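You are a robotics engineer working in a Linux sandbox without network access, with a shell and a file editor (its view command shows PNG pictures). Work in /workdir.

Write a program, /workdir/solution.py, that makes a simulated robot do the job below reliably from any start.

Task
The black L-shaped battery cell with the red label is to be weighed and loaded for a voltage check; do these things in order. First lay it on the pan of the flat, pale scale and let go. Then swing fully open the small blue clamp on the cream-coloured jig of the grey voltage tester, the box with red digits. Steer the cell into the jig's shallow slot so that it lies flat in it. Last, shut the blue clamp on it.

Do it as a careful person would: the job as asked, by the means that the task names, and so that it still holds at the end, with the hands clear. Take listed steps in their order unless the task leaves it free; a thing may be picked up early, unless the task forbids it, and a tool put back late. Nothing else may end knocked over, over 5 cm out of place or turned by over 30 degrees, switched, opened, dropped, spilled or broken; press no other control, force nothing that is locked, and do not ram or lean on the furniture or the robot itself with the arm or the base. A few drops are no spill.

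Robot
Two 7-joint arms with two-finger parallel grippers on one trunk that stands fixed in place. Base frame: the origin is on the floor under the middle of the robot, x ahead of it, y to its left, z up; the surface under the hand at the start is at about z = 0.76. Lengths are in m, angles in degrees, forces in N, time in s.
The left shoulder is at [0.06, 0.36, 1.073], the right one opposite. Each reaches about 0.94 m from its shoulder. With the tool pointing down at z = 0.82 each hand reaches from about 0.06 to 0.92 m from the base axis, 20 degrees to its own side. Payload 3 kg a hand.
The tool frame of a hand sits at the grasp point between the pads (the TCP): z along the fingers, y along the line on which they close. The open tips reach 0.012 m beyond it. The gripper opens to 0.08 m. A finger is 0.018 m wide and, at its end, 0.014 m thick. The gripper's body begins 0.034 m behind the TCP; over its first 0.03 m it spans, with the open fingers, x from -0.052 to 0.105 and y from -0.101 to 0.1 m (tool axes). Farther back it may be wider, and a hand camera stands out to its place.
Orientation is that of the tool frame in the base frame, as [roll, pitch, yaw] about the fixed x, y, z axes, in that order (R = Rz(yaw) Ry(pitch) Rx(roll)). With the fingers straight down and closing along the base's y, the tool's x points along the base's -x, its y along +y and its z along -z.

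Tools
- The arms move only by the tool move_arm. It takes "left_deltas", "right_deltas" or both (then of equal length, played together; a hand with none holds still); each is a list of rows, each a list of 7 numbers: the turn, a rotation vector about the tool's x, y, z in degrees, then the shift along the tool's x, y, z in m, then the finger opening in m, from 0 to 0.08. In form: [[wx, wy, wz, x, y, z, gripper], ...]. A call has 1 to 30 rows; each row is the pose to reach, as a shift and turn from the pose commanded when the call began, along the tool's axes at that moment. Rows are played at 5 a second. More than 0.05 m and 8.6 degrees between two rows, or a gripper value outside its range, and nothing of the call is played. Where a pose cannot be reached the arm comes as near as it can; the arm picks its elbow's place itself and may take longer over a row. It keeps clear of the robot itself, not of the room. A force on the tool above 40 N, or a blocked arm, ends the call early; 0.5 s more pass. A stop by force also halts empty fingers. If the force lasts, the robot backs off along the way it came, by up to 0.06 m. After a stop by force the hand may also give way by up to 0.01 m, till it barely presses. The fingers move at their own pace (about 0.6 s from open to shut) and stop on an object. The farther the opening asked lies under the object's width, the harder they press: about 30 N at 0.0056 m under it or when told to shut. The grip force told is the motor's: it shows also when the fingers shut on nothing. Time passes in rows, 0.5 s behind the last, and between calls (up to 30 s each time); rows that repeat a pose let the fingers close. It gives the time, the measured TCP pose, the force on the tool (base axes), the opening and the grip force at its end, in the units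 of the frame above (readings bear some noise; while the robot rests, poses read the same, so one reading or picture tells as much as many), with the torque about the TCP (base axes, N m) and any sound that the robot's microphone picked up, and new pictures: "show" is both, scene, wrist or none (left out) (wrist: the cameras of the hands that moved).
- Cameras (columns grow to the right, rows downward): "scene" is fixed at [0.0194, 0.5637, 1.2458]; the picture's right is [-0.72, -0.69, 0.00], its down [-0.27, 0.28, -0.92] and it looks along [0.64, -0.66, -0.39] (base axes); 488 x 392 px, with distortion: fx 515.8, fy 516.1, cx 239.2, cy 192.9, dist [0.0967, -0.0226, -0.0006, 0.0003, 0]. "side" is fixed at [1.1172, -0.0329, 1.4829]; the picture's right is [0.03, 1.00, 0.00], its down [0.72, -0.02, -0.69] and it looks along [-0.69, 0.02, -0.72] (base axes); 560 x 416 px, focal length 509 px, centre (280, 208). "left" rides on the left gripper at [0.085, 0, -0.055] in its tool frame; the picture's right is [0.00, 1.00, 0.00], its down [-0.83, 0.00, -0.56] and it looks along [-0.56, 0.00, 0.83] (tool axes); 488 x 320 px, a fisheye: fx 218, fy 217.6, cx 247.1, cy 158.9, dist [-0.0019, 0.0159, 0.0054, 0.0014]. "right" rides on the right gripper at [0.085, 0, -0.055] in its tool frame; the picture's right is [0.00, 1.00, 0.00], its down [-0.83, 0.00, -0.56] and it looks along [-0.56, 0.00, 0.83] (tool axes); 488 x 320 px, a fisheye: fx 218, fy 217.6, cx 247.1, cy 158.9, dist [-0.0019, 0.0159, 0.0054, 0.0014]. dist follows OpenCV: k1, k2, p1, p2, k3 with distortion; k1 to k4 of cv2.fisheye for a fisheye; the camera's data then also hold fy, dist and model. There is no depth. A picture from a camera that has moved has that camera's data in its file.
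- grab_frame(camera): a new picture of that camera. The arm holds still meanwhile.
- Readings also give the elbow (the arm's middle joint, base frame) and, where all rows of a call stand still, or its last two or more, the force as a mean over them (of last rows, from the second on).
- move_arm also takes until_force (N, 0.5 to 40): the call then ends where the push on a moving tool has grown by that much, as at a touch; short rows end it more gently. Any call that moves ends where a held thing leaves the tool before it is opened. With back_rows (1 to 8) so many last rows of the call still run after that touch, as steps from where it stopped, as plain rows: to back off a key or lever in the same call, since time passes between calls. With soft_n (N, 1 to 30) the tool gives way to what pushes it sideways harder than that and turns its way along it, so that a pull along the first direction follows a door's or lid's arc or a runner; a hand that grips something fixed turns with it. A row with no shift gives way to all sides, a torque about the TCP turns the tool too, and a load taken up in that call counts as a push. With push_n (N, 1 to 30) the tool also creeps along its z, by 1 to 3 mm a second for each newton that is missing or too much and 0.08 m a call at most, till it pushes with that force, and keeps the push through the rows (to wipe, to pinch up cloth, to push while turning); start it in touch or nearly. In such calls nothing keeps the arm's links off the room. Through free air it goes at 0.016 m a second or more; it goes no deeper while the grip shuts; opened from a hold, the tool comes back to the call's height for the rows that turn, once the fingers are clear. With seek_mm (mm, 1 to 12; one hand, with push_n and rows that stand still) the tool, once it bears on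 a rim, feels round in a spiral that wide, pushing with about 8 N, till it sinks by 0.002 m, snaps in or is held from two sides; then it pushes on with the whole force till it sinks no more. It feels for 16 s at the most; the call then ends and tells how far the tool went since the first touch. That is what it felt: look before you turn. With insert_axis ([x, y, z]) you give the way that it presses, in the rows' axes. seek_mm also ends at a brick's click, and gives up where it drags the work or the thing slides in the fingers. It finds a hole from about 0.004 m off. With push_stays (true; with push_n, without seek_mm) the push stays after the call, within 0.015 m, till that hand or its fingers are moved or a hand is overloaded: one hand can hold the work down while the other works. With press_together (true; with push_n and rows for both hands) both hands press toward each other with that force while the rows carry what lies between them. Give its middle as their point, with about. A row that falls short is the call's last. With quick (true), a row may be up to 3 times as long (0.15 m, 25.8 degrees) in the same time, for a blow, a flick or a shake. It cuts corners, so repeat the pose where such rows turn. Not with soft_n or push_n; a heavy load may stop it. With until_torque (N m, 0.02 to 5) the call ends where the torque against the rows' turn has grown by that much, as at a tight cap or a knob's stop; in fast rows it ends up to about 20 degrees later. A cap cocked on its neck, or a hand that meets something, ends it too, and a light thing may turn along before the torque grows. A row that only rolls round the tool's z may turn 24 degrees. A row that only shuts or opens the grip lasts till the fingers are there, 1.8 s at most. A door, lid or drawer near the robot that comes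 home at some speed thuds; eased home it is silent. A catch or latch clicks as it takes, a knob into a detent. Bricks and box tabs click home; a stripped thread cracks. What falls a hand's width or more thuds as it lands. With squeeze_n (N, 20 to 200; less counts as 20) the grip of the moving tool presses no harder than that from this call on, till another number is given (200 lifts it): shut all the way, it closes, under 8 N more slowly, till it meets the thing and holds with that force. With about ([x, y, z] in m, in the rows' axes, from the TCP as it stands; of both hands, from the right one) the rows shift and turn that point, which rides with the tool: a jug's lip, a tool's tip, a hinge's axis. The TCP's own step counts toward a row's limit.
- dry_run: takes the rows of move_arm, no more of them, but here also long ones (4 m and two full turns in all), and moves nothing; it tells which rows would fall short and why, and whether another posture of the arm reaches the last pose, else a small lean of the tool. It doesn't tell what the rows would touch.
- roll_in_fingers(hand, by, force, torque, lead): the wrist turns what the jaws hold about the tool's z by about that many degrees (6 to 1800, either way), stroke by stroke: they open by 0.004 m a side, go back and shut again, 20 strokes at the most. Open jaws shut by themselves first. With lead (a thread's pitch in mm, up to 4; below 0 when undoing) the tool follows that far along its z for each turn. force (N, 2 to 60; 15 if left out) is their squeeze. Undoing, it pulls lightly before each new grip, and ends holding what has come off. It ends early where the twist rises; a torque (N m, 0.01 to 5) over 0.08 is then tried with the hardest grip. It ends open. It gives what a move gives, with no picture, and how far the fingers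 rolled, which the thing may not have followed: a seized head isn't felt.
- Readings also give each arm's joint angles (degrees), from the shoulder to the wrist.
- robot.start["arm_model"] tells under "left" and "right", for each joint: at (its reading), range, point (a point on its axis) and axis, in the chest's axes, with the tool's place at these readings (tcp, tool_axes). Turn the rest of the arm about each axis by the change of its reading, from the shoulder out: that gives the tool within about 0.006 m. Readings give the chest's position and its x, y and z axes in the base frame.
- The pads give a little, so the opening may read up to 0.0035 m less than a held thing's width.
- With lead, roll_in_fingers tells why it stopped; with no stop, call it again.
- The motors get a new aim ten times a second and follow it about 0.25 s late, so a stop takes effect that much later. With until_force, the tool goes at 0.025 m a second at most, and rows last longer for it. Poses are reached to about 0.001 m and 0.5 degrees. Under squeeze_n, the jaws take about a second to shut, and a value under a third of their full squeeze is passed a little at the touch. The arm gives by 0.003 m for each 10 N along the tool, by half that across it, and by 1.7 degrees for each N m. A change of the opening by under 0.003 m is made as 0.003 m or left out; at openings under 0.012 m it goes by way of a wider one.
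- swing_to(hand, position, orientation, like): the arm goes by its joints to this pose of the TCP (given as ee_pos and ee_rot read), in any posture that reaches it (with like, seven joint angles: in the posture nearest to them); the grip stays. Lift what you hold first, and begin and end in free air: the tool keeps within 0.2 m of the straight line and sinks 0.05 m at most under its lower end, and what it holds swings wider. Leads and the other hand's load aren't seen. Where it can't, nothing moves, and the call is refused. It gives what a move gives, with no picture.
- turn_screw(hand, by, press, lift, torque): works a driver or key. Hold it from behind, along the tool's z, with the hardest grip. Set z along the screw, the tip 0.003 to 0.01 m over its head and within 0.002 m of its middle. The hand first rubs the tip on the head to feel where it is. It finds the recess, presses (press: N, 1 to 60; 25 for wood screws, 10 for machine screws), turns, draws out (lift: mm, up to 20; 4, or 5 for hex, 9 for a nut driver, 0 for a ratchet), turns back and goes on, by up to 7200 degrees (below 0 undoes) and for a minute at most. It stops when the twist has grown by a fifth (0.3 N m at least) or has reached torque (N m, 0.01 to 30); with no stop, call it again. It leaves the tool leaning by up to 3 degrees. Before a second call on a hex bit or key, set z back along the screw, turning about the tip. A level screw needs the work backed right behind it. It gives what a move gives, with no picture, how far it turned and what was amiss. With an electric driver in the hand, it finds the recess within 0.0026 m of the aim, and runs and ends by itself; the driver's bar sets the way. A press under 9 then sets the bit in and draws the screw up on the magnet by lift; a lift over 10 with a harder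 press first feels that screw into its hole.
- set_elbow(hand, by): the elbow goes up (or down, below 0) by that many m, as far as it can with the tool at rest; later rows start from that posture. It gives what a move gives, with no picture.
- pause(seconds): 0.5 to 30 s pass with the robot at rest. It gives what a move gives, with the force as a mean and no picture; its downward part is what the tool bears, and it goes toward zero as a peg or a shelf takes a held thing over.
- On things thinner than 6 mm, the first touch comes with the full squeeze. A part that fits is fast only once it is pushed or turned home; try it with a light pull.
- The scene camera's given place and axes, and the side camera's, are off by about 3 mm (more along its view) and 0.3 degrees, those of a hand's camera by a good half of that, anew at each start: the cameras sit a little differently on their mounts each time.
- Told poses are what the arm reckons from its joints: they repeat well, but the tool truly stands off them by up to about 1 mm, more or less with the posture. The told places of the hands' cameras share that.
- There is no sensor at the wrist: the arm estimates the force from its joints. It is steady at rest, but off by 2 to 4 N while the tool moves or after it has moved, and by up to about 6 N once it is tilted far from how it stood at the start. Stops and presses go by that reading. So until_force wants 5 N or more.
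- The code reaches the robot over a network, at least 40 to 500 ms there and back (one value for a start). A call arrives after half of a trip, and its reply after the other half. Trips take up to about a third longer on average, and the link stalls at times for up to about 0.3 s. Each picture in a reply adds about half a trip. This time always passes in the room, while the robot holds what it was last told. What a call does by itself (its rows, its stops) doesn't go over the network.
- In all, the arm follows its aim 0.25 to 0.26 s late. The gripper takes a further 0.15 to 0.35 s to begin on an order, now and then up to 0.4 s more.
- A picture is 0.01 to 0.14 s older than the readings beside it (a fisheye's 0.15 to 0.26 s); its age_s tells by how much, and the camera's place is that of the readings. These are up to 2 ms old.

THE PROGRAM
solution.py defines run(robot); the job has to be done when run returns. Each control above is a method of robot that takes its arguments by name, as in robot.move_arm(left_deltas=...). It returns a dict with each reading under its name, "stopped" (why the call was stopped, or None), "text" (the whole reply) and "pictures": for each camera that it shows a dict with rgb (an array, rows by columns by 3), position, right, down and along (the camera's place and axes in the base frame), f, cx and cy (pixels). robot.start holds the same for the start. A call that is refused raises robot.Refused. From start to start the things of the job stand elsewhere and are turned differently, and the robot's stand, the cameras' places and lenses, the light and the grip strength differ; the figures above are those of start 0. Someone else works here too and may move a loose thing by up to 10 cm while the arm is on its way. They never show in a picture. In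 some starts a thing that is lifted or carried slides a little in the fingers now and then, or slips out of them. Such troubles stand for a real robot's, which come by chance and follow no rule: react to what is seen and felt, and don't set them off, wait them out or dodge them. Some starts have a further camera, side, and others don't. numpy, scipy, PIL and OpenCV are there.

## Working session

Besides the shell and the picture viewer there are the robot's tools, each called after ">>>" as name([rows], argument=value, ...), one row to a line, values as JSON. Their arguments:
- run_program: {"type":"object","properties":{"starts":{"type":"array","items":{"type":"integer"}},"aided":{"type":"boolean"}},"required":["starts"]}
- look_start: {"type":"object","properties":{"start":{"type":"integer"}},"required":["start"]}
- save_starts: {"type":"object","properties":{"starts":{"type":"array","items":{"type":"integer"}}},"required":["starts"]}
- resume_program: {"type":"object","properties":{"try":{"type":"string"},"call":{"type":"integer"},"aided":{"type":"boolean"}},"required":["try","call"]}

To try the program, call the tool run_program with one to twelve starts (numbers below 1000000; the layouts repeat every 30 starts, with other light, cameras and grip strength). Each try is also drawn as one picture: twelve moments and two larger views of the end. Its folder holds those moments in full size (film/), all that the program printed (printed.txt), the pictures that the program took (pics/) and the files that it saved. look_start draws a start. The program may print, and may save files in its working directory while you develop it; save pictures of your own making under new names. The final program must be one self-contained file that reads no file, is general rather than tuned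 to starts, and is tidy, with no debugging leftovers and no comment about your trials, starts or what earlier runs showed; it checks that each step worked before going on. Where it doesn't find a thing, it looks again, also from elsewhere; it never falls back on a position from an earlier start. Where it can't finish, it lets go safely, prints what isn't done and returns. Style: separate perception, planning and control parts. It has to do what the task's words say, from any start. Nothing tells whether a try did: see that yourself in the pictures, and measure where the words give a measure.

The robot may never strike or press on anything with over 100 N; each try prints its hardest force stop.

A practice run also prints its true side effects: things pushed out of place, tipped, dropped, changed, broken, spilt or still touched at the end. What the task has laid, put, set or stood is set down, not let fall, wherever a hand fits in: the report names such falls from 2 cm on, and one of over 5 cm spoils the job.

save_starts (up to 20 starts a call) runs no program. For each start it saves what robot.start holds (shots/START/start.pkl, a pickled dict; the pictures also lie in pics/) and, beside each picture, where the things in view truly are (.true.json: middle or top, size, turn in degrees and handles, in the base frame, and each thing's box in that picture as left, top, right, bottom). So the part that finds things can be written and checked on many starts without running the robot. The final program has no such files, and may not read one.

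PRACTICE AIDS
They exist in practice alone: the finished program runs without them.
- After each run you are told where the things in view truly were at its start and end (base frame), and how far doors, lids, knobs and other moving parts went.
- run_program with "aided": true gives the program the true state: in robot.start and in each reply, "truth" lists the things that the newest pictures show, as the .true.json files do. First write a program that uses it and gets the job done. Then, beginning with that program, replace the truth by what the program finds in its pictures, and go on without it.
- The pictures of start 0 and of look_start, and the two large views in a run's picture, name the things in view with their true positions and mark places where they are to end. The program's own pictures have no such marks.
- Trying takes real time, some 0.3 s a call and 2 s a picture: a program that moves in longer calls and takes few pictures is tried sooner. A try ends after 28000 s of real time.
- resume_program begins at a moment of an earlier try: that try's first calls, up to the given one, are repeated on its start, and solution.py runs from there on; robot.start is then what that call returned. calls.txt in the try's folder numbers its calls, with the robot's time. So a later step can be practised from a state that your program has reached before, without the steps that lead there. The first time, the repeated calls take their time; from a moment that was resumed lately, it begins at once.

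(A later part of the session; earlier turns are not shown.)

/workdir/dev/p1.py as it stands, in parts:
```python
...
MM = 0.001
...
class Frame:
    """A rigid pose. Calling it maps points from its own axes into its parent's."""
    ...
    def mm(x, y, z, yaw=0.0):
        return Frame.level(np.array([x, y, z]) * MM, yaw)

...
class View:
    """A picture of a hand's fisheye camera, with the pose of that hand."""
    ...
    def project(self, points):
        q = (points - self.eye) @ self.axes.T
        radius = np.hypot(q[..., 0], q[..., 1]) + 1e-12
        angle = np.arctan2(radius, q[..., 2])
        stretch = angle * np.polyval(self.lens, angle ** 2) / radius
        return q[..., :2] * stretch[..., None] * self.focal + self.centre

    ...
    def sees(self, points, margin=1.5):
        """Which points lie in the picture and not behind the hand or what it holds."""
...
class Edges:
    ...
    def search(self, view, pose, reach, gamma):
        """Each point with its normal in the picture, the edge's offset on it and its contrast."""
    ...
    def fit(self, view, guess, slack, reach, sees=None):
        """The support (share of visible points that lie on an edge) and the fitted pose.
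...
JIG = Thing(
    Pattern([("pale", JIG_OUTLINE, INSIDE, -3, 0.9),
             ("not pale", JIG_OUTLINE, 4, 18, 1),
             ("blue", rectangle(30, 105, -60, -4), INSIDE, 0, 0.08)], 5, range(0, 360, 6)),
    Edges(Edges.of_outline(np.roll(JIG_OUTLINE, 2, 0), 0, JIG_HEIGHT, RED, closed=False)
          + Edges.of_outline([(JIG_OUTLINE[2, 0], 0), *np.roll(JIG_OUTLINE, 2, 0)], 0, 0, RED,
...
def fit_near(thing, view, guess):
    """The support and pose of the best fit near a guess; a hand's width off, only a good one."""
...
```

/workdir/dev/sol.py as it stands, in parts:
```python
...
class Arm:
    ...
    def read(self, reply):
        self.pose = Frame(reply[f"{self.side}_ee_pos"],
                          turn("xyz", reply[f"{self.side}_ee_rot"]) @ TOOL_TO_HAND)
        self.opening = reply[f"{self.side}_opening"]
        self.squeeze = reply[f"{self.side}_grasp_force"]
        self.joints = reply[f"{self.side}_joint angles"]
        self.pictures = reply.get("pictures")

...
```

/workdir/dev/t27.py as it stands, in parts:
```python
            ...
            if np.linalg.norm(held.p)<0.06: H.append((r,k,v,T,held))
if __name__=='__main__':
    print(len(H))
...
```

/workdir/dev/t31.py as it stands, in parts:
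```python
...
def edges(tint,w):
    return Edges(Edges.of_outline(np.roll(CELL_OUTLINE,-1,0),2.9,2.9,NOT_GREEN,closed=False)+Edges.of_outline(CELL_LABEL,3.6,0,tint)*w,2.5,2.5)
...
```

```bash
cd /workdir && cat dev/p3.py
```

```text
# ========================================================================================
# Control
# ========================================================================================

TRIES, CLAMP_TRIES = 20, 6
TRAVEL_Z = BENCH_Z + 0.24
SWING_Z = TRAVEL_Z + 0.06
CARRY_Z = BENCH_Z + (JIG_HEIGHT + FENCE_HEIGHT + 10) * MM
WIDE = 0.08

# Viewpoints (x, y, z, pitch) of the left hand, mirrored for the right, round by round.
VIEWPOINTS = [[(0.45, 0.20, 1.08, 20), (0.48, 0.20, 1.08, -3)],
              [(0.40, 0.35, 1.08, 20), (0.58, 0.32, 1.05, 0), (0.58, 0.14, 1.05, 0)]]
PARK = (0.36, 0.62, 1.10, 0)

# Viewpoints of the right hand, in jig axes.
JIG_VIEWPOINTS = [Frame.mm(-10, -20, 100), Frame.mm(0, -31, 130)]


class Failure(Exception):
    """A step that could not be done."""


class Arm:
    """One arm with its hand and camera. Moves are reckoned from the measured pose."""

    ROWS = 24

    def __init__(self, robot, side):
        self.robot, self.side = robot, side
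        self.read(robot.start)
        self.grip = min(self.opening, WIDE)
        self.wrist = Wrist(robot.start["arm_model"][side], robot.start["chest position"], self.pose)
        self.mount_errors = []

    def read(self, reply):
        self.pose = Frame(reply[f"{self.side}_ee_pos"],
                          turn("xyz", reply[f"{self.side}_ee_rot"]) @ TOOL_TO_HAND)
        self.opening = reply[f"{self.side}_opening"]
        self.squeeze = reply[f"{self.side}_grasp_force"]
        self.joints = reply[f"{self.side}_joint angles"]
        self.pictures = reply.get("pictures")

    def send(self, rows, **options):
        """Play rows of turn and shift. True unless something stopped them."""
        rows = [[*map(float, row), self.grip] for row in rows]
        reply = self.robot.move_arm(**{f"{self.side}_deltas": rows}, **options)
        self.read(reply)
        return not reply["stopped"]

    def follow(self, poses, **options):
        for first in range(0, len(poses), self.ROWS):
            steps = [self.pose.inv() @ pose for pose in poses[first:first + self.ROWS]]
            rows = [np.r_[TOOL_TO_HAND @ Rotation.from_matrix(step.R).as_rotvec(degrees=True),
                          TOOL_TO_HAND @ step.p] for step in steps]
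            if not self.send(rows, **options):
                return False
        return True

    def move(self, goal, step=0.04):
        """Go straight to a pose. True if the hand got there."""
        for _ in range(3):
            if not self.follow(self.wrist.path(self.pose, goal, step) + [goal]):
                return False
            if self.pose.near(goal, 1.5, 1):
                return True
        return self.pose.near(goal, 5, 3)

    def swing(self, goal):
        """Go to a pose by the joints, bringing the elbow in line. True if the hand got there."""
        angles = Rotation.from_matrix(goal.R @ TOOL_TO_HAND).as_euler("xyz", degrees=True)
        like = [float(angle) for angle in self.wrist.plain_posture(goal, self.joints)]
        with contextlib.suppress(self.robot.Refused):
            self.read(self.robot.swing_to(hand=self.side, position=goal.p.tolist(),
                                          orientation=angles.tolist(), like=like))
        return self.pose.near(goal, 5, 3)

    def rise(self, z=TRAVEL_Z):
        """Lift the empty hand straight up; by the joints if its posture bars that way."""
        goal = self.pose.at_z(z)
        return self.pose.p[2] > z - 5 * MM or self.move(goal) or self.swing(goal)

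    def settle_elbow(self):
        """Undo the sideways drift that the elbow gathers on the hand's round trips."""
        if abs(self.joints[2]) > 20 and self.rise(SWING_Z):
            self.swing(self.pose)

    def travel(self, goal):
        """Take the empty hand to a pose, by way of a height that clears the bench's things."""
        if not self.pose.at_z(goal.p[2]).near(goal, 25, 12):
            if not (self.rise() and self.move(goal.at_z(max(goal.p[2], TRAVEL_Z)))):
                return False
            self.settle_elbow()
        return self.pose.near(goal, 1, 1) or self.move(goal)

    def go_to_viewpoint(self, x, y, z, pitch):
        self.grip = WIDE
        return self.travel(Frame((x, y if self.side == "left" else -y, z), turn("y", pitch)))

    def park(self):
        return self.go_to_viewpoint(*PARK)

    def feel_toward(self, goal):
        """Creep toward a pose, slowest at the end. True if the hand touched something."""
        back = self.pose.p - goal.p
        close = Frame(goal.p + back * 10 * MM / max(np.linalg.norm(back), 10 * MM), goal.R)
        path = self.wrist.path(self.pose, close, 2.5 * MM) + self.wrist.path(close, goal, 1 * MM)
        return not self.follow(path, until_force=6)

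    def set_fingers(self, opening, **options):
        """Open or shut the fingers on the spot; again if a jolt halts them."""
        self.grip = opening
        return any(self.send([np.zeros(6)] * 5, **options) for _ in range(3))

    def look(self):
        """A new view. Each one with wide-open fingers also refines the camera's place."""
        self.send([np.zeros(6)], show="wrist")
        shot = (self.pictures[self.side], self.pose, self.opening)
        error = measure_mount(View(*shot)) if self.opening > 0.07 else None
        if error is not None:
            self.mount_errors.append(error)
        return View(*shot, np.median(self.mount_errors or [(0, 0, 0)], 0))

    def look_from(self, viewpoints):
        views = []
        for viewpoint in viewpoints:
            self.go_to_viewpoint(*viewpoint)
            views.append(self.look())
        return views


class Job:
    """The steps of the job, and what is known of the things."""

    def __init__(self, robot):
        self.left, self.right = Arm(robot, "left"), Arm(robot, "right")
        self.cell = self.scale = self.jig = self.bench = None
        self.carrier = self.left            # the arm that moves the cell
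        self.held = None                    # the cell's pose in its hand
        self.failures = Counter()           # by side and grip

    # --- Looking ---

    def survey(self):
        """Find the cell, the scale and the jig from above, and map the room round them."""
        views = []
        for viewpoints in VIEWPOINTS:
            self.left.park()
            views += self.right.look_from(viewpoints)
            self.right.park()
            views += self.left.look_from(viewpoints)
            scale, jig = find(SCALE, views, SCALE_HEIGHT), find(JIG, views, JIG_HEIGHT)
            cell = scale and jig and find_cell(views, scale, jig)
            if cell:
                self.cell, self.scale, self.jig = cell, scale, jig
                self.bench = BenchMap(views, cell, scale, jig, self.left.wrist)
                return
        raise Failure("found no " + ("scale" if not scale else "jig" if not jig else "cell"))

    def find_cell_again(self):
        """Look for the cell from above the hand's place, then all over the bench."""
        self.carrier.grip = WIDE
        self.carrier.move(self.carrier.pose.levelled().at_z(TRAVEL_Z))
        self.cell = find_cell([self.carrier.look()], self.scale, self.jig,
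                              centre=self.carrier.pose.p, radius=0.25)
        if not self.cell:
            self.survey()

    def look_at_held_cell(self):
        """Measure the cell in the fingers. Gives the view, or None if the cell is gone.

        In any grip but the slot's the fingers may hide it; their own readings must do then.
        """
        view = self.carrier.look()
        if not self.holding():
            return None
        cell = track_held_cell(view, self.held)
        if cell:
            self.held = view.hand.inv() @ cell
        elif grip_suits_slot(self.held):
            return None
        view.blinds.append((view.hand @ self.held, CELL_BOXES))
        return view

    def holding(self):
        return self.held is not None and self.carrier.opening > 0.02 and self.carrier.squeeze > 5

    # --- Moving the cell ---

    def move_cell(self, place, step=0.04):
        return self.carrier.move(hand_for(place, self.held), step) and self.holding()

    def approach(self, grip):
        """Bring the open fingers just over the cell. False if it isn't where it was thought."""
        self.carrier.grip = CELL_OPENING
        for height in (80, 26):
            expected, self.cell = self.cell, None
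            if self.carrier.travel(hand_at(expected, grip, height)):
                self.cell = track_lying_cell(self.carrier.look(), expected)
            if not (self.cell and self.cell.near(expected, 14, 9)):
                return False
        return self.carrier.move(hand_at(self.cell, grip, 24))

    def pick(self):
        """One try at lifting the cell. True if it is in the fingers afterwards."""
        if not self.cell:
            self.find_cell_again()
        wrists = {arm.side: arm.wrist for arm in (self.left, self.right)}
        side, grip = choose_grasp(self.cell, self.bench, self.scale, self.jig, wrists,
                                  self.failures)
        self.carrier, idle = (self.left, self.right) if side == "left" else (self.right, self.left)
        idle.park()
        if not self.approach(grip):
            self.failures[side, grip] += 0.4
            return False
        self.carrier.feel_toward(hand_at(self.cell, grip, -5))
        if self.carrier.pose.p[2] < hand_at(self.cell, grip, 6).p[2]:
            self.carrier.move(self.carrier.pose @ Frame.mm(0, 0, 0.3))
            self.carrier.set_fingers(0.0, squeeze_n=25)
            self.held = self.carrier.pose.inv() @ self.cell
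        if not self.holding():
            self.failures[side, grip] += 1
            return self.give_back()
        if self.move_cell(self.cell.levelled().at_z(CARRY_Z), 0.015) and self.look_at_held_cell():
            return True
        self.failures[side, grip] += 0.4
        return self.give_back()

    def give_back(self):
        """Set down whatever is in the fingers and rise; the cell must then be found anew."""
        if self.held is not None:
            self.carrier.set_fingers(0.0)
        if self.holding():
            self.carrier.feel_toward(self.carrier.pose.at_z(BENCH_Z + (FINGERTIP - 5) * MM))
        self.release()
        self.cell = None
        return False

    def release(self):
        """Open the fingers and rise to where the cell shows as a whole."""
        self.carrier.set_fingers(CELL_OPENING)
        self.held = None
        self.carrier.move(self.carrier.pose.raised(0.07), 0.025)

    def carry(self, goal):
        """Take the held cell to above a place. Gives the view from there, or None if it's lost."""
        for place in carry_route(self.carrier.pose @ self.held, goal, self.bench, CARRY_Z):
            there = self.carrier.pose.near(hand_for(place, self.held), 4, 3)
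            if not (there or self.move_cell(place)):
                return None
        return self.look_at_held_cell()

    def lower(self, place):
        """Lower the held cell to a place. Gives the mm it stopped above it, or None if lost."""
        hand = hand_for(place, self.held)
        if self.carrier.feel_toward(hand.raised(-6 * MM)) and self.holding():
            return (self.carrier.pose.p[2] - hand.p[2]) / MM
        return None

    def put_aside(self):
        """Lay the held cell on open mat, turned to suit the slot's grip. False if it's lost."""
        spot = self.bench.open_spot(self.carrier.pose.p)
        place = regrip_pose(spot, self.held, self.carrier.wrist, self.left.wrist)
        if not self.carry(place) or self.lower(place) is None:
            return self.give_back()
        self.release()
        self.cell = place
        self.failures.clear()
        return True

    def start_over(self):
        """Lay the cell aside and survey the bench anew, or let go if the cell is lost."""
        if not self.holding():
            self.give_back()
        elif self.put_aside():
            self.survey()
        return False

    def fetch(self):
        """Get the cell into the left hand, in the grip that suits the slot."""
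        for _ in range(TRIES):
            if self.held is None and not self.pick():
                continue
            if self.carrier is self.left and grip_suits_slot(self.held):
                self.failures.clear()
                return
            self.put_aside()
        raise Failure("could not get hold of the cell")

    # --- Weighing ---

    def try_weighing(self):
        self.fetch()
        view = self.carry(self.scale @ ON_PAN)
        scale = view and track(SCALE, view, self.scale)
        if not scale:
            return self.start_over()
        self.scale = scale.levelled()
        place = self.scale @ ON_PAN
        if not (self.left.pose @ self.held).at_z(place.p[2]).near(place, 8, 5):
            return False
        if self.lower(place) is None:
            return self.give_back()
        self.release()
        view = self.left.look()
        self.cell, scale = track_lying_cell(view, place), track(SCALE, view, self.scale)
        return bool(self.cell and scale) and lies_on_pan(self.cell, scale)

    def weigh(self):
        if not any(self.try_weighing() for _ in range(TRIES)):
            raise Failure("the cell did not come to lie on the pan")
        self.left.rise()

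    # --- The clamp ---

    def inspect_jig(self):
        """Look at the jig with the right hand. Gives the view and the clamp's angle."""
        for surveyed in (False, True):
            if surveyed:
                self.survey()
            for offset in JIG_VIEWPOINTS:
                self.right.grip = WIDE
                self.right.travel(self.jig @ offset)
                view = self.right.look()
                jig = track(JIG, view, self.jig)
                if jig:
                    self.jig = jig.levelled()
                    angle = measure_clamp(view, jig)
                    if angle is not None:
                        return view, angle
        raise Failure("could not make out the clamp")

    def swing_clamp(self, start, end):
        """Take the knob between the fingers and lead it along its arc."""
        start = np.clip(start, 0, CLAMP_OPEN)
        knob = knob_hand(self.jig, start)
        self.right.grip = KNOB_OPENING
        if self.right.move(knob.raised(0.045)) and self.right.move(knob.raised(0.022)):
            if not self.right.feel_toward(knob):
                self.right.set_fingers(0.0, squeeze_n=20)
                if 0.012 < self.right.opening < 0.024:
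                    beyond = end + math.copysign(CLAMP_OVERSHOOT, end - start)
                    self.right.follow([knob_hand(self.jig, angle)
                                       for angle in np.linspace(start, beyond, 13)[1:]])
                self.right.set_fingers(KNOB_OPENING)
        self.right.move(self.right.pose.at_z(self.jig.p[2] + 0.11), 0.025)

    def open_clamp(self):
        for _ in range(CLAMP_TRIES):
            _, angle = self.inspect_jig()
            if angle >= CLAMP_OPEN - CLAMP_TOLERANCE:
                self.right.park()
                return
            self.swing_clamp(angle, CLAMP_OPEN)
        raise Failure("the clamp did not open fully")

    def shut_clamp(self):
        """Shut the clamp. If the cell has left the slot meanwhile, load it anew."""
        for _ in range(CLAMP_TRIES):
            view, angle = self.inspect_jig()
            self.cell = track(SEATED_CELL, view, self.jig @ IN_SLOT)
            if not (self.cell and self.cell.near(self.jig @ IN_SLOT, 5, 4)):
                self.survey()
                _, angle = self.inspect_jig()
            if not self.cell.near(self.jig @ IN_SLOT, 5, 4):
                self.open_clamp()
                self.load()
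            elif angle > CLAMP_TOLERANCE:
                self.swing_clamp(angle, 0)
            else:
                return
        raise Failure("the clamp did not shut on the cell")

    # --- Loading ---

    def line_up(self):
        """Steer the held cell over the slot, both seen in one picture. True once it is there."""
        for looks_left in range(7, -1, -1):
            view = self.look_at_held_cell()
            jig = view and track(JIG, view, self.jig)
            if not jig:
                return False
            self.jig = jig.levelled()
            hover = (self.jig @ IN_SLOT).raised((FENCE_HEIGHT + 3) * MM)
            cell = view.hand @ self.held
            slack = 0.5 if looks_left > 2 else 0.9
            from_above = cell.levelled().at_z(hover.p[2])
            if cell.near(hover, 1.5, 1.5) and from_above.near(hover, slack, slack):
                return True
            if not self.move_cell(hover, 0.01):
                return False
        return False

    def lower_into_slot(self):
        """Line the held cell up and lower it. True once it has gone down between the fences."""
        for _ in range(3):
            if not (self.carry(self.jig @ IN_SLOT) and self.line_up()):
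                return False
            height = self.lower(self.jig @ IN_SLOT)
            if height is not None and height < FENCE_HEIGHT / 2:
                return True
        return False

    def try_loading(self):
        self.fetch()
        if not self.lower_into_slot():
            return self.start_over()
        self.release()
        view = self.left.look()
        self.cell, jig = track(SEATED_CELL, view, self.jig @ IN_SLOT), track(JIG, view, self.jig)
        return bool(self.cell and jig) and lies_in_slot(self.cell, jig)

    def load(self):
        if not any(self.try_loading() for _ in range(TRIES)):
            raise Failure("the cell did not come to lie flat in the slot")
        self.left.park()

    # --- Ending ---

    def withdraw(self):
        """Let go of everything and take both hands clear."""
        if self.holding():
            self.put_aside()
        if self.right.grip == 0.0:
            self.right.set_fingers(KNOB_OPENING)
        for arm in (self.right, self.left):
            arm.rise()
            arm.park()


def run(robot):
    job = Job(robot)
    steps = [("find the cell, the scale and the jig", job.survey),
             ("lay the cell on the scale", job.weigh),
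             ("open the clamp", job.open_clamp),
             ("lay the cell in the slot", job.load),
             ("shut the clamp on the cell", job.shut_clamp)]
    try:
        while steps:
            steps[0][1]()
            print("Done:", steps.pop(0)[0])
    except (Failure, robot.Refused) as trouble:
        print(f"Stopped: {trouble}. Not done:", "; ".join(name for name, _ in steps))
    job.withdraw()
```

```bash
cd /workdir && cat dev/dbg.py && cat dev/summ.py && cat dev/sub.py && cat dev/t56.py && cat dev/t37.py && ls runs | tail -30
```

```text
# ---- development wrapper ----
import pickle as _pk, time as _time
np.set_printoptions(precision=1, suppress=True, linewidth=220)
_LOG = open('log.txt', 'w'); _VIEWS = []; _T = {}
def _log(*a): print(*a, file=_LOG, flush=True)
def _f(p):
    if not isinstance(p, Frame): return p
    return f"[{p.p[0]*1e3:.1f} {p.p[1]*1e3:.1f} {p.p[2]*1e3:.1f} y{p.yaw:.1f} t{p.tilt:.1f}]"
class _Rec:
    def __init__(s, r): s.r = r; s.start = r.start; s.Refused = r.Refused; s.n = 0
    def note(s, r):
        for t in r.get('truth', []): _T[t['name']] = t
    def move_arm(s, **k):
        r = s.r.move_arm(**k); s.n += 1; s.note(r); sd = 'left' if 'left_deltas' in k else 'right'; rows = k[sd+'_deltas']
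        if k.get('show'): return s.seen(r, sd)
        extra = [l[-70:] for l in r['text'].split('\n') if not l.startswith(('t:', 'left_', 'right_', 'chest', 'left joints', 'right joints', 'stopped in', 'stops so'))]
        _log(f"   #{s.n} t{r['t']:.1f} {sd[0]} n{len(rows)} g{rows[0][6]}", {a: b for a, b in k.items() if 'deltas' not in a} or '', np.array(r[sd+'_ee_pos'])*1e3, np.array(r[sd+'_ee_rot']), 'F', np.array(r[sd+'_wrist_force']), 'op', r[sd+'_opening'], r[sd+'_grasp_force'], 'q', np.array(r[sd+'_joint angles']).round().astype(int), (r['stopped'] or '').replace('the force on the tool','F').replace('stopped in ','')[:44], extra or '')
        return r
    def swing_to(s, **k):
        r = s.r.swing_to(**k); s.n += 1; sd = k['hand']
        _log(f"   #{s.n} t{r['t']:.1f} {sd[0]} SWING", np.array(k['like']).round(), np.array(r[sd+'_ee_pos'])*1e3, 'q', np.array(r[sd+'_joint angles']).round().astype(int), r['stopped'] or '')
        return r
    def seen(s, r, camera):
        p = r['pictures'][camera]
        H = Frame(r[camera+'_ee_pos'], turn('xyz', r[camera+'_ee_rot']) @ TOOL_TO_HAND)
        _VIEWS.append((s.n, camera, p, H.p, H.R, r[camera+'_opening'], dict(_T)))
        _log(f"   #{s.n} look {camera} v{len(_VIEWS)-1}", _f(H), *[f"TRUE {t['centre']} y{t['yaw']} t{t['tilt']}" for t in r.get('truth', []) if t['name'] == 'red-flagged battery cell'])
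        return r
_NAMES = {id(CELL): 'cell', id(SCALE): 'scale', id(JIG): 'jig', id(LOOSE_CELL): 'loose', id(SEATED_CELL): 'seated'}
def _wrap(owner, name, pre=False):
    fn = owner[name] if isinstance(owner, dict) else getattr(owner, name)
    def g(*a, **k):
        if pre: _log('>', name)
        t = _time.process_time(); r = fn(*a, **k)
        _log('<', name, *[_NAMES.get(id(x)) or ('held' if isinstance(x, Thing) else _f(x)) for x in a if isinstance(x, (Frame, Thing, float, int))], '->', _f(r) if not isinstance(r, (View, tuple, np.ndarray)) else (r*1e3 if isinstance(r, np.ndarray) else 'view'), f'({_time.process_time()-t:.1f}s)')
        return r
    if isinstance(owner, dict): owner[name] = g
    else: setattr(owner, name, g)
for _n in ('find', 'find_cell', 'track', 'track_lying_cell', 'measure_clamp', 'measure_mount', 'track_held_cell', 'lies_on_pan', 'lies_in_slot'): _wrap(globals(), _n)
for _n in ('survey', 'pick', 'give_back', 'put_aside', 'try_weighing', 'try_loading', 'line_up', 'swing_clamp', 'find_cell_again', 'withdraw'): _wrap(Job, _n, True)
_wrap(Job, 'lower')
_cg = choose_grasp
def choose_grasp(*a):
    r = _cg(*a); _log('< choose_grip', _f(a[0]), '->', ('R' if r[0] == 'right' else '') + str(GRIPS.index(r[1]))); return r
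_run = run
def run(robot):
    try: _run(_Rec(robot))
    finally: _pk.dump(_VIEWS, open('views.pkl', 'wb'))
import sys,re,glob
for d in sys.argv[1:]:
    L=open(d+'/log.txt').read().split('\n'); out=[]; looks=0; qmax=0
    for l in L:
        m=re.match(r'< (\w+) .*-> (\S+)',l) or re.match(r'< (\w+) -> (\S+)',l)
        if l.startswith('=='): out.append('\n  '+l)
        if l.startswith('!!'): out.append('\n      '+l+' ')
        if 'SWING' in l: out.append('swing')
        if 'held thing' in l: out.append('SLIP')
        if 'F passed' in l: out.append('FORCE!')
        if re.search(r"\['",l): out.append('<'+l[l.index("['"):][:70]+'>')
        if l.startswith('> line_up'): looks=0
        if ' look ' in l: looks+=1
        if l.startswith('> '):
            k=l[2:]
            if k in('survey','give_back','put_aside','find_cell_again'): out.append({'survey':'SURVEY','give_back':'giveback','put_aside':'aside','find_cell_again':'refind'}[k])
        if not m: continue
        k,v=m.groups()
        if k=='choose_grip': out.append('g'+v)
        elif k=='pick': out.append('pick+' if v=='True' else 'pick-')
        elif k=='lower': out.append('low'+(v[:4] if v!='None' else 'NONE'))
        elif k=='line_up': out.append(f'line{looks}'+('' if v=='True' else '-'))
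        elif k=='measure_clamp': out.append('cl'+v)
        elif k in('lies_on_pan','lies_in_slot'): out.append(k[8:]+('+' if v=='True' else '-'))
        elif k=='grip_suits_slot' and v!='True': out.append('unsuit')
        elif v=='None' and k in('track','track_lying_cell','track_held_cell','find_cell','measure_mount'): out.append('NO:'+' '.join(l.split()[1:3])[:16])
    print(d.split('/')[-1],' '.join(out))
def sub(path, a, b):
    s=open(path).read(); assert s.count(a)==1, (path, a, s.count(a)); open(path,'w').write(s.replace(a,b))
import sys, pickle, glob, re, numpy as np, cv2
exec(open('dev/p1.py').read()); cv2.setNumThreads(1)
def F(p): return None if p is None else f"[{p.p[0]*1e3:.1f} {p.p[1]*1e3:.1f} {p.p[2]*1e3:.1f} y{p.yaw:.1f} t{p.tilt:.1f}]"
def P(s):
    a=s.replace('y','').replace('t','').split(); return Frame.mm(*map(float,a[:4])), float(a[4])
n=0
for run in sorted(glob.glob('runs/01[5678]_*')+glob.glob('runs/02[12]_*'))[int(sys.argv[1])::2]:
    V=pickle.load(open(run+'/views.pkl','rb')); L=open(run+'/log.txt').read().split('\n')
    errs={'left':[], 'right':[]}; cur=None
    for l in L:
        m=re.search(r'look (\w+) v(\d+)',l)
        if m: cam,cur=m.group(1),int(m.group(2))
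        m=re.search(r'< measure_mount -> \[(.*)\]',l)
        if m: errs[cam].append(np.array(m.group(1).split(),float)*MM)
        m=re.search(r'< track_lying_cell \[(.*?)\] -> (None|\[(.*?)\])',l)
        if m:
            g,gt=P(m.group(1)); old=m.group(3) and P(m.group(3))
            if gt>1: continue
            _,c,p,hp,hR,op,T=V[cur]; v=View(p,Frame(hp,hR),op,np.median(errs[c] or [(0,0,0)],0))
            r=track_lying_cell(v,g); n+=1
            same = (r is None and not old) or (r is not None and old and np.linalg.norm(r.p-old[0].p)<0.0015 and abs(wrap(r.yaw-old[0].yaw))<1.5)
            moved = old and np.linalg.norm(g.p-old[0].p)>0.04
            if not same and not (moved and r is None): print(run[5:],cur,'guess',F(g),'old',m.group(2),'new',F(r),flush=True)
print(n,'checked')
import sys, pickle, numpy as np, cv2
exec(open('/workdir/dev/p1.py').read())
V = pickle.load(open(sys.argv[1]+'/views.pkl','rb'))
ims=[cv2.resize(V[int(i)][2]['rgb'], None, fx=2, fy=2, interpolation=cv2.INTER_CUBIC) for i in sys.argv[2:]]
while len(ims)%2: ims.append(ims[0]*0)
cv2.imwrite('dev/rect.png', np.vstack([np.hstack(ims[i:i+2]) for i in range(0,len(ims),2)])[..., ::-1])
017_start59
017_start63
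017_start65
017_start89
018_start29
019_start29
020_start29
021_start29
022_start149
022_start179
022_start37
022_start38
022_start39
022_start40
022_start41
022_start42
022_start43
022_start44
023_start38
023_start45
023_start46
023_start47
023_start49
023_start50
023_start51
023_start52
023_start54
023_start55
023_start56
023_start57
```

```bash
cd /workdir && python3 dev/summ.py runs/023_* | sed 's/ swing//g'; ls runs/023_start52; cat runs/023_start52/log.txt | cut -c1-220 | tail -120
```

```text
023_start38 SURVEY g0 pick+ low0.65 pan+ cl0.0 cl62.0 g0 pick+ line2 low0.19 slot+ cl62.0 <['heard: click']> cl0.0
023_start45 SURVEY g0 pick+ low0.61 pan+ cl0.0 cl61.0 g0 pick+ line2 low0.35 slot+ cl61.0 <['heard: click']> cl0.0
023_start46 SURVEY g0 pick+ low0.52 pan+ cl2.0 cl61.0 g0 pick+ line5 low0.61 slot+ cl62.0 <['heard: click']> cl0.0
023_start47 SURVEY g1 pick+ aside low0.26 g0 pick- g0 pick+ low0.90 pan+ cl-1.0 cl62.0 g0 pick+ line2 low0.98 slot+ cl61.0 <['heard: click']> cl-1.0
023_start49 SURVEY g0 pick+ low0.89 pan+ cl-1.0 cl62.0 g0 pick- gR1 pick+ aside low0.34 g0 pick+ line4 low0.98 slot+ cl62.0 <['heard: click']> cl0.0
023_start50 SURVEY g0 pick+ low0.46 pan+ cl1.0 cl62.0 g0 pick+ SLIP giveback refind g0 pick+ SLIP giveback refind g0 pick+ line2 low0.78 slot+ cl62.0 <['heard: click']> cl0.0
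023_start51 SURVEY g0 pick+ low0.34 pan+ cl-1.0 cl62.0 g0 pick+ SLIP giveback refind g0 pick+ SLIP giveback refind g0 pick+ SLIP giveback refind g0 pick+ line6 low0.66 slot+ cl61.0 cl-1.0
023_start52 SURVEY g0 pick- g0 pick+ low0.62 pan+ cl1.0 cl62.0 g0 pick+ line4 low0.88 slot- g0 pick+ line2 low0.68 slot+ cl62.0 <['heard: click']> cl-1.0
023_start54 SURVEY g0 pick- g0 pick+ low0.62 pan+ cl0.0 cl62.0 g0 pick+ line2 low0.29 slot- g0 pick+ line3 low0.44 slot- g0 pick+ line4 low1.13 slot+ cl62.0 <['heard: click']> cl0.0
023_start55 SURVEY g2 pick+ aside low0.09 g0 pick+ low0.73 pan+ cl2.0 cl62.0 g0 pick- g2 pick+ aside low-0.0 g0 pick+ line2 low0.89 slot+ cl61.0 <['heard: click']> cl0.0
023_start56 SURVEY g0 pick+ SLIP giveback refind g0 pick+ low0.60 pan+ cl1.0 cl62.0 g0 pick+ line2 low0.52 slot+ cl61.0 <['heard: click']> cl1.0
023_start57 SURVEY g0 pick+ low7.30 pan+ cl1.0 cl62.0 g0 pick+ line2 low0.68 slot+ cl61.0 <['heard: click']> cl0.0
calls.txt
film
film.png
log.txt
pics
printed.txt
solution.py
views.pkl
   #75 look left v15 [704.3 183.0 803.3 y-90.2 t0.4]
< track held [716.2 173.9 791.4 y-89.7 t0.1] -> [716.2 173.9 791.4 y-89.7 t0.1] (0.2s)
< track_held_cell [9.3 12.2 -12.3 y0.3 t0.4] -> [716.2 173.9 791.4 y-89.7 t0.1] (1.1s)
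< pick -> True (2.7s)
   #76 t169.2 l n7 g0.0  [502.5 182.9 804.7] [179.8   0.1  89.8] F [ 0.8 -0.4 -0.4] op 0.0352 21.5 q [  6  20  14 141 -14  20 -58]  
   #77 t170.7 l n4 g0.0  [461.9 106.7 802.8] [179.7   0.1  89.4] F [1.1 1.2 1. ] op 0.0352 22.5 q [ 15  20  15 141 -15  20 -47]  
   #78 t172.3 l n4 g0.0  [453.8   3.8 803.2] [179.9  -0.3  89.3] F [-0.1  0.3  0.8] op 0.0352 21.6 q [ 24  26  16 130 -17  26 -37]  
   #79 t173.9 l n4 g0.0  [461.6 -89.4 804.1] [179.6   0.   89.3] F [0.  1.4 0.3] op 0.0352 22.0 q [ 32  34  16 115 -17  33 -31]  
   #80 t175.5 l n4 g0.0  [ 502.5 -176.3  803.2] [179.6   0.   89.3] F [0.5 0.8 0.8] op 0.0352 22.5 q [ 37  47  16  91 -17  44 -30]  
   #81 t177.3 l n5 g0.0  [ 637.7 -172.1  802.7] [179.6   0.   89.3] F [ 1.4 -0.5  0.3] op 0.0352 22.9 q [ 35  67  14  54 -16  61 -42]  
   #82 look left v16 [638.4 -171.9 803.5 y-90.6 t0.4]
< track held [650.0 -181.3 791.3 y-90.2 t0.1] -> [650.0 -181.3 791.3 y-90.2 t0.1] (0.2s)
< track_held_cell [9.1 11.8 -11.9 y0.5 t0.3] -> [650.0 -181.3 791.3 y-90.2 t0.1] (1.0s)
> line_up
   #83 look left v17 [638.4 -171.9 803.5 y-90.6 t0.4]
< track held [650.0 -181.4 791.4 y-90.3 t0.1] -> [650.0 -181.4 791.4 y-90.3 t0.1] (0.2s)
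< track_held_cell [9.2 11.6 -12.3 y0.4 t0.3] -> [650.0 -181.4 791.4 y-90.3 t0.1] (1.1s)
< track jig [649.3 -180.8 778.1 y-0.2 t0.0] -> [649.1 -179.5 778.4 y0.1 t0.4] (0.3s)
   #84 t183.1 l n2 g0.0  [ 637.1 -170.7  797.4] [179.6   0.   89.4] F [0.3 0.1 0.6] op 0.0352 22.1 q [ 35  67  14  54 -16  60 -42]  
   #85 look left v18 [637.1 -170.8 797.4 y-90.6 t0.4]
< track held [648.7 -179.6 785.3 y-90.3 t0.1] -> [648.7 -179.6 785.3 y-90.3 t0.1] (0.2s)
< track_held_cell [9.4 11.6 -12.2 y0.3 t0.3] -> [648.7 -179.6 785.3 y-90.3 t0.1] (1.0s)
< track jig [649.1 -179.5 778.4 y0.1 t0.0] -> [649.3 -179.2 778.4 y0.1 t0.3] (0.3s)
   #86 t186.6 l n2 g0.0  [ 637.9 -170.   797.2] [179.6   0.   89.9] F [ 0.7 -0.4  0. ] op 0.0352 21.9 q [ 35  67  14  54 -16  60 -42]  
   #87 look left v19 [637.9 -170.0 797.3 y-90.1 t0.4]
< track held [649.5 -179.2 785.4 y-89.7 t0.4] -> [649.5 -179.2 785.4 y-89.7 t0.4] (0.3s)
< track_held_cell [8.7 11.6 -12.2 y0.3 t0.3] -> [649.5 -179.2 785.4 y-89.7 t0.4] (1.2s)
< track jig [649.3 -179.2 778.4 y0.1 t0.0] -> [649.0 -179.5 778.2 y0.1 t0.4] (0.4s)
   #88 t190.4 l n2 g0.0  [ 637.  -170.5  797.6] [179.9  -0.5  89.9] F [ 0.7 -0.1  0.2] op 0.0352 22.8 q [ 35  67  14  53 -16  61 -42]  
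   #89 look left v20 [637.0 -170.5 797.6 y-90.1 t0.5]
< track held [648.9 -179.8 785.7 y-89.7 t0.2] -> [648.9 -179.8 785.7 y-89.7 t0.2] (0.2s)
< track_held_cell [9.2 11.6 -12.0 y0.4 t0.5] -> [648.9 -179.8 785.7 y-89.7 t0.2] (0.8s)
< track jig [649.0 -179.5 778.2 y0.1 t0.0] -> [649.3 -179.5 778.5 y0.1 t0.3] (0.3s)
< line_up -> True (5.4s)
   #90 t195.4 l n12 g0.0 {'until_force': 6} [ 637.8 -170.7  791.2] [179.8  -0.3  89.9] F [0.9 0.3 1.8] op 0.0352 22.5 q [ 35  68  14  52 -16  61 -42] row 10 (left hand): F changed by as much as  
< lower [649.3 -179.5 778.5 y-89.9 t0.0] -> 0.8884590963501582 (0.0s)
   #91 t197.6 l n5 g0.046  [ 637.3 -170.1  790.9] [179.8  -0.3  89.9] F [ 0.7 -0.2  1.1] op 0.046 0.1 q [ 35  68  14  53 -16  61 -42]  
   #92 t199.2 l n4 g0.046  [ 637.3 -170.3  860.8] [179.8  -0.3  89.9] F [ 0.3  2.1 -0.1] op 0.046 0.0 q [ 34  61  15  56 -15  65 -42]  
   #93 look left v21 [637.3 -170.4 860.7 y-90.1 t0.4]
< track seated [649.3 -179.5 778.5 y-89.9 t0.0] -> [648.5 -178.8 779.6 y-90.0 t0.5] (0.1s)
< track jig [649.3 -179.5 778.5 y0.1 t0.0] -> [648.7 -182.1 777.8 y-0.2 t0.8] (0.7s)
< lies_in_slot [648.5 -178.8 779.6 y-90.0 t0.5] [648.7 -182.1 777.8 y-0.2 t0.8] -> False (0.0s)
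< try_loading -> False (10.0s)
> try_loading
> pick
< choose_grip [648.5 -178.8 779.6 y-90.0 t0.5] -> 0
   #94 t202.2 l n2 g0.046  [ 635.3 -169.4  871.3] [179.8  -0.3  89.9] F [ 1.4  1.3 -0.2] op 0.046 0.1 q [ 34  59  15  57 -15  65 -42]  
   #95 look left v22 [635.4 -169.4 871.4 y-90.1 t0.4]
< track_lying_cell [648.5 -178.8 779.6 y-90.0 t0.5] -> [648.2 -179.4 779.5 y-90.2 t0.0] (0.9s)
   #96 t205.5 l n3 g0.046  [ 636.4 -169.4  817.9] [179.6   0.   89.4] F [ 0.6 -0.4  2. ] op 0.046 0.0 q [ 34  64  15  56 -15  61 -42]  
   #97 look left v23 [636.4 -169.3 817.8 y-90.6 t0.4]
< track_lying_cell [648.2 -179.4 779.5 y-90.2 t0.0] -> [648.7 -180.1 779.0 y-90.3 t0.0] (2.5s)
   #98 t210.4 l n2 g0.046  [ 635.6 -171.   814.8] [-179.8    0.2   89.9] F [1.4 0.2 1. ] op 0.046 0.1 q [ 34  65  15  55 -15  62 -42]  
   #99 t214.9 l n19 g0.046 {'until_force': 6} [ 636.9 -171.   790.7] [-179.9    0.2   89.9] F [1.8 0.9 0.8] op 0.046 0.0 q [ 35  68  14  53 -15  60 -42] row 19 (left hand): F changed by as much as  
   #100 t216.1 l n2 g0.046  [ 636.4 -170.6  790.8] [-179.8    0.2   89.9] F [2.1 1.  0.5] op 0.046 0.4 q [ 35  68  14  54 -15  60 -42]  
   #101 t218.7 l n5 g0.0 {'squeeze_n': 25} [ 636.4 -170.7  790.8] [179.7   0.   89.9] F [2.3 1.2 0.5] op 0.0352 22.6 q [ 35  68  14  54 -15  60 -42]  
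   #102 t219.8 l n2 g0.0  [ 635.9 -170.6  803.2] [179.7  -0.1  89.9] F [ 2.2  1.6 -0.7] op 0.0352 21.8 q [ 35  66  14  55 -15  61 -42]  
   #103 look left v24 [636.0 -170.6 803.2 y-90.1 t0.3]
< track held [647.9 -179.2 791.3 y-90.0 t0.1] -> [647.9 -179.2 791.3 y-90.0 t0.1] (0.2s)
< track_held_cell [9.4 12.3 -11.9 y-0.2 t0.3] -> [647.9 -179.2 791.3 y-90.0 t0.1] (0.9s)
< pick -> True (4.3s)
   #104 look left v25 [636.0 -170.6 803.2 y-90.1 t0.3]
< track held [647.9 -179.1 791.3 y-90.0 t0.1] -> [647.9 -179.1 791.3 y-90.0 t0.1] (0.2s)
< track_held_cell [8.6 11.9 -12.0 y0.1 t0.3] -> [647.9 -179.1 791.3 y-90.0 t0.1] (0.8s)
> line_up
   #105 look left v26 [636.0 -170.6 803.2 y-90.1 t0.3]
< track held [647.9 -179.1 791.3 y-90.0 t0.1] -> [647.9 -179.1 791.3 y-90.0 t0.1] (0.2s)
< track_held_cell [8.5 11.8 -11.9 y0.1 t0.3] -> [647.9 -179.1 791.3 y-90.0 t0.1] (0.9s)
< track jig [649.3 -179.5 778.5 y0.1 t0.0] -> [649.1 -179.4 778.5 y0.0 t0.3] (0.3s)
   #106 t227.2 l n2 g0.0  [ 637.4 -170.7  797.7] [179.7  -0.1  89.9] F [ 1.7  1.2 -1.5] op 0.0352 22.0 q [ 35  67  14  54 -15  61 -42]  
   #107 look left v27 [637.4 -170.8 797.7 y-90.1 t0.3]
< track held [649.3 -179.6 785.9 y-90.0 t0.0] -> [649.3 -179.6 785.9 y-90.0 t0.0] (0.2s)
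< track_held_cell [8.5 11.8 -11.9 y0.1 t0.3] -> [649.3 -179.6 785.9 y-90.0 t0.0] (0.9s)
< track jig [649.1 -179.4 778.5 y0.0 t0.0] -> [649.2 -179.6 778.4 y0.1 t0.2] (0.3s)
< line_up -> True (2.4s)
   #108 t232.2 l n12 g0.0 {'until_force': 6} [ 638.  -170.9  790.9] [179.8   0.   89.9] F [ 1.6  1.  -0.4] op 0.0352 22.4 q [ 35  68  14  53 -15  60 -42] row 10 (left hand): F changed by as much as  
< lower [649.2 -179.6 778.4 y-89.9 t0.0] -> 0.6837941567776618 (0.0s)
   #109 t234.3 l n5 g0.046  [ 638.  -170.9  790.9] [179.8   0.   89.9] F [ 1.7  1.1 -0.2] op 0.046 0.2 q [ 35  68  14  53 -15  60 -42]  
   #110 t235.9 l n4 g0.046  [ 637.5 -171.2  860.5] [179.7   0.   89.9] F [1.4 1.  0.1] op 0.046 0.1 q [ 34  61  15  56 -15  65 -42]  
   #111 look left v28 [637.5 -171.2 860.3 y-90.1 t0.3]
< track seated [649.2 -179.6 778.4 y-89.9 t0.0] -> [649.4 -179.1 779.4 y-90.1 t0.3] (0.2s)
< track jig [649.2 -179.6 778.4 y0.1 t0.0] -> [649.1 -179.5 778.7 y0.1 t0.1] (0.7s)
< lies_in_slot [649.4 -179.1 779.4 y-90.1 t0.3] [649.1 -179.5 778.7 y0.1 t0.1] -> True (0.0s)
< try_loading -> True (8.5s)
   #112 t239.6 l n5 g0.08  [ 637.7 -171.4 1000.8] [179.7   0.   89.9] F [ 1.6 -0.2 -0.5] op 0.08 0.0 q [ 35  55  16  46 -13  80 -43]  
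   #113 t245.1 l n23 g0.08  [ 359.2  620.  1102. ] [-179.9   -0.3 -179.9] F [1.4 0.4 0.1] op 0.08 0.2 q [-18 -30 -20 142 -11  67 -32]  
   #114 t246.3 l n2 g0.08  [ 360.8  619.6 1100.1] [ 179.7    0.1 -180. ] F [0.7 1.  0.7] op 0.08 0.0 q [-18 -30 -20 142 -11  66 -31]  
   #115 t249.9 r n14 g0.08  [ 639.2 -199.7 1000.4] [-179.9    0.  -180. ] F [-1.4  1.3 -0.8] op 0.0796 0.2 q [-13  15  31 112  -9  55  22]  
   #116 t251.3 r n3 g0.08  [ 639.  -199.7 1060.1] [-180.    -0.1 -180. ] F [-1.2 -0.5 -0.4] op 0.0796 0.0 q [-14  11  31 108  -6  63  20]  
   #117 t253.3 r SWING [ 15.  10.   0. 108.   0.  63.  15.] [ 638.8 -199.6 1060.3] q [ 16  10   0 108   0  63  15] 
   #118 t255.2 r n6 g0.08  [ 639.8 -200.4  878.2] [-179.7   -0.2  179.9] F [-0.4  1.4  0.3] op 0.0796 0.1 q [ 16  24   0 116   0  40  16]  
   #119 look right v29 [639.8 -200.3 878.4 y-0.1 t0.3]
< measure_mount -> [ 1.3  0.3 -0.6] (0.1s)
< track jig [649.2 -179.6 778.4 y0.1 t0.0] -> [649.3 -180.7 778.3 y-0.2 t0.1] (0.3s)
< measure_clamp [649.3 -180.7 778.3 y-0.2 t0.1] -> 62.0 (0.0s)
< track seated [649.3 -180.7 778.3 y-90.2 t0.0] -> [649.6 -180.2 778.9 y-90.9 t0.5] (0.1s)
> swing_clamp
   #120 t258.4 r n4 g0.04  [ 728.7 -211.5  881.1] [ 179.8   -0.1 -179.9] F [-2.6  1.1 -1.6] op 0.0548 0.0 q [13 36  0 95  0 49 12]  
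   #121 t259.6 r n2 g0.04  [ 729.4 -212.8  859.4] [-179.8    0.2  179.6] F [-0.4  1.   0.2] op 0.0396 0.1 q [13 38 -1 95  0 46 13]  
   #122 t263.7 r n17 g0.04 {'until_force': 6} [ 729.3 -210.9  836.4] [ 179.8   -0.1 -179.9] F [-0.7  0.3 -0.3] op 0.0396 0.1 q [13 41  0 94  0 45 12]  
   #123 t266.5 r n5 g0.0 {'squeeze_n': 20} [ 729.3 -211.4  836.5] [ 179.8   -0.1 -179.9] F [-0.7 -0.1 -0.2] op 0.0176 18.9 q [13 41  0 94  0 45 12]  
   #124 t269.7 r n12 g0.0  [ 689.4 -211.2  818.3] [180.    0.7 179.5] F [13.1  2.3  0.5] op 0.0176 19.3 q [ 14  37   0 105   0  37  14]  ['heard: click']
   #125 t272.1 r n5 g0.04  [ 689.5 -211.2  818.4] [180.    0.7 179.5] F [0.4 0.7 0.5] op 0.0396 0.0 q [ 14  37   0 105   0  37  14]  
   #126 t273.7 r n4 g0.04  [ 684.6 -211.2  886.5] [-179.7    0.3  179.5] F [-0.7  0.6 -1.8] op 0.0396 0.1 q [ 14  29   0 106   0  44  14]  
   #127 t274.8 r n2 g0.04  [ 690.4 -211.8  888.6] [179.6   0.4 179.5] F [-1.4  0.5 -1.7] op 0.0396 0.2 q [ 13  30   0 105   1  45  13]  
< swing_clamp 62.0 0 -> None (0.0s)
   #128 t276.4 r n4 g0.08  [ 689.5 -210.9 1000.4] [179.6   0.5 179.5] F [-0.8  1.  -1. ] op 0.0796 0.1 q [ 13  20   0 102   0  57  14]  
   #129 t277.7 r n3 g0.08  [ 639.6 -200.5  999. ] [-179.7    0.3 -180. ] F [-1.3  0.5  0.4] op 0.0796 0.0 q [ 15  13   0 112  -1  54  16]  
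   #130 t279.5 r n5 g0.08  [ 638.8 -200.1  878.3] [179.9  -0.4 179.5] F [-0.9  1.   1.1] op 0.0796 0.0 q [ 15  24   1 116   0  40  16]  
   #131 look right v30 [638.8 -200.2 878.5 y-0.5 t0.3]
< measure_mount -> [ 1.4  0.6 -0.5] (0.1s)
< track jig [649.3 -180.7 778.3 y-0.2 t0.0] -> [649.4 -181.0 778.1 y-0.2 t0.1] (0.2s)
< measure_clamp [649.4 -181.0 778.1 y-0.2 t0.1] -> -1.0 (0.0s)
< track seated [649.4 -181.0 778.1 y-90.2 t0.0] -> [649.5 -180.7 779.0 y-91.0 t1.1] (0.1s)
> withdraw
   #132 t282.9 r n5 g0.08  [ 638.6 -200.5 1000.4] [179.9  -0.3 179.5] F [-0.4  0.6  0. ] op 0.0796 0.1 q [ 14  13   1 112   0  55  16]  
   #133 t286.4 r n14 g0.08  [ 361.  -621.  1100.1] [-179.9    0.  -179.8] F [0.3 0.6 0.8] op 0.0796 0.0 q [-10 -31 -28 142 -15  67 -28]  
   #134 t288.2 r SWING [-41. -28.   0. 142.   0.  67. -42.] [ 361.2 -621.1 1100.1] q [-39 -28  -1 142  -1  65 -41] 
   #135 t289.4 r n2 g0.08  [ 360.2 -619.9 1100.1] [-179.9    0.   179.8] F [-0.8 -0.5  0.6] op 0.0796 0.1 q [-39 -28  -1 142  -1  66 -40]  
< withdraw -> None (0.0s)
```

```bash
cd /workdir && cat > dev/t57.py <<'EOF'
import sys, pickle, glob, re, numpy as np, cv2
exec(open('dev/p1.py').read()); cv2.setNumThreads(1)
def F(p): return None if p is None else f"[{p.p[0]*1e3:.1f} {p.p[1]*1e3:.1f} {p.p[2]*1e3:.1f} y{p.yaw:.1f} t{p.tilt:.1f}]"
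def P(s):
    a=s.replace('y','').replace('t','').split(); return Frame.mm(*map(float,a[:4])), float(a[4])
def load(run):
    V=pickle.load(open(run+'/views.pkl','rb')); L=open(run+'/log.txt').read().split('\n')
    errs={'left':[], 'right':[]}; out={}
    for l in L:
        m=re.search(r'look (\w+) v(\d+)',l)
        if m:
            cam,cur=m.group(1),int(m.group(2)); out[cur]=[cam,None,[]]
        m=re.search(r'< measure_mount -> \[(.*)\]',l)
        if m: errs[cam].append(np.array(m.group(1).split(),float)*MM)
        if out and l.startswith('<'): out[cur][2].append(l)
        if out: out[cur][1]=np.median(errs[cam] or [(0,0,0)],0)
    res={}
    for k,(c,e,ls) in out.items():
        _,c,p,hp,hR,op,T=V[k]; res[k]=(View(p,Frame(hp,hR),op,e),ls,c)
    return res
if __name__=='__main__':
    run=sys.argv[1]; R=load(run); ims=[]
    for i in sys.argv[2:]:
        v,ls,c=R[int(i)]
        l=[l for l in ls if l.startswith('< track jig')][0]
        m=re.search(r'\[(.*?)\] -> \[(.*?)\]',l); g=P(m.group(1))[0]
        s,f=fit_near(JIG,v,g); print(i,s,F(g),F(f), JIG.edges.fit(v,g,JIG.slack,2)[0], F(JIG.edges.fit(v,g,JIG.slack,2)[1]))
        im=cv2.resize(v.rgb.astype(np.uint8),None,fx=3,fy=3,interpolation=cv2.INTER_CUBIC)
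        for pose,col in((g,(0,255,0)),(f,(255,0,255))):
            pts,n,o,ct=JIG.edges.search(v,pose,0.8,2.2); vis=v.sees(pose(pts))
            for q in v.project(pose(pts))[vis]: cv2.circle(im,tuple(np.round((q+.5)*3-.5).astype(int)),1,col,-1)
        ims.append(im[:760,150:1350])
    cv2.imwrite('dev/rect.png',np.vstack(ims)[...,::-1])
EOF
python3 dev/t57.py runs/023_start52 21 28
```

```text
21 0.8101851851851852 [649.3 -179.5 778.5 y0.1 t0.0] [648.7 -182.1 777.7 y-0.2 t0.8] 0.8009259259259259 [649.0 -179.4 778.8 y0.0 t0.1]
28 0.7962962962962963 [649.2 -179.6 778.4 y0.1 t0.0] [649.1 -179.5 778.7 y0.1 t0.1] 0.7962962962962963 [649.1 -179.5 778.7 y0.1 t0.1]
```

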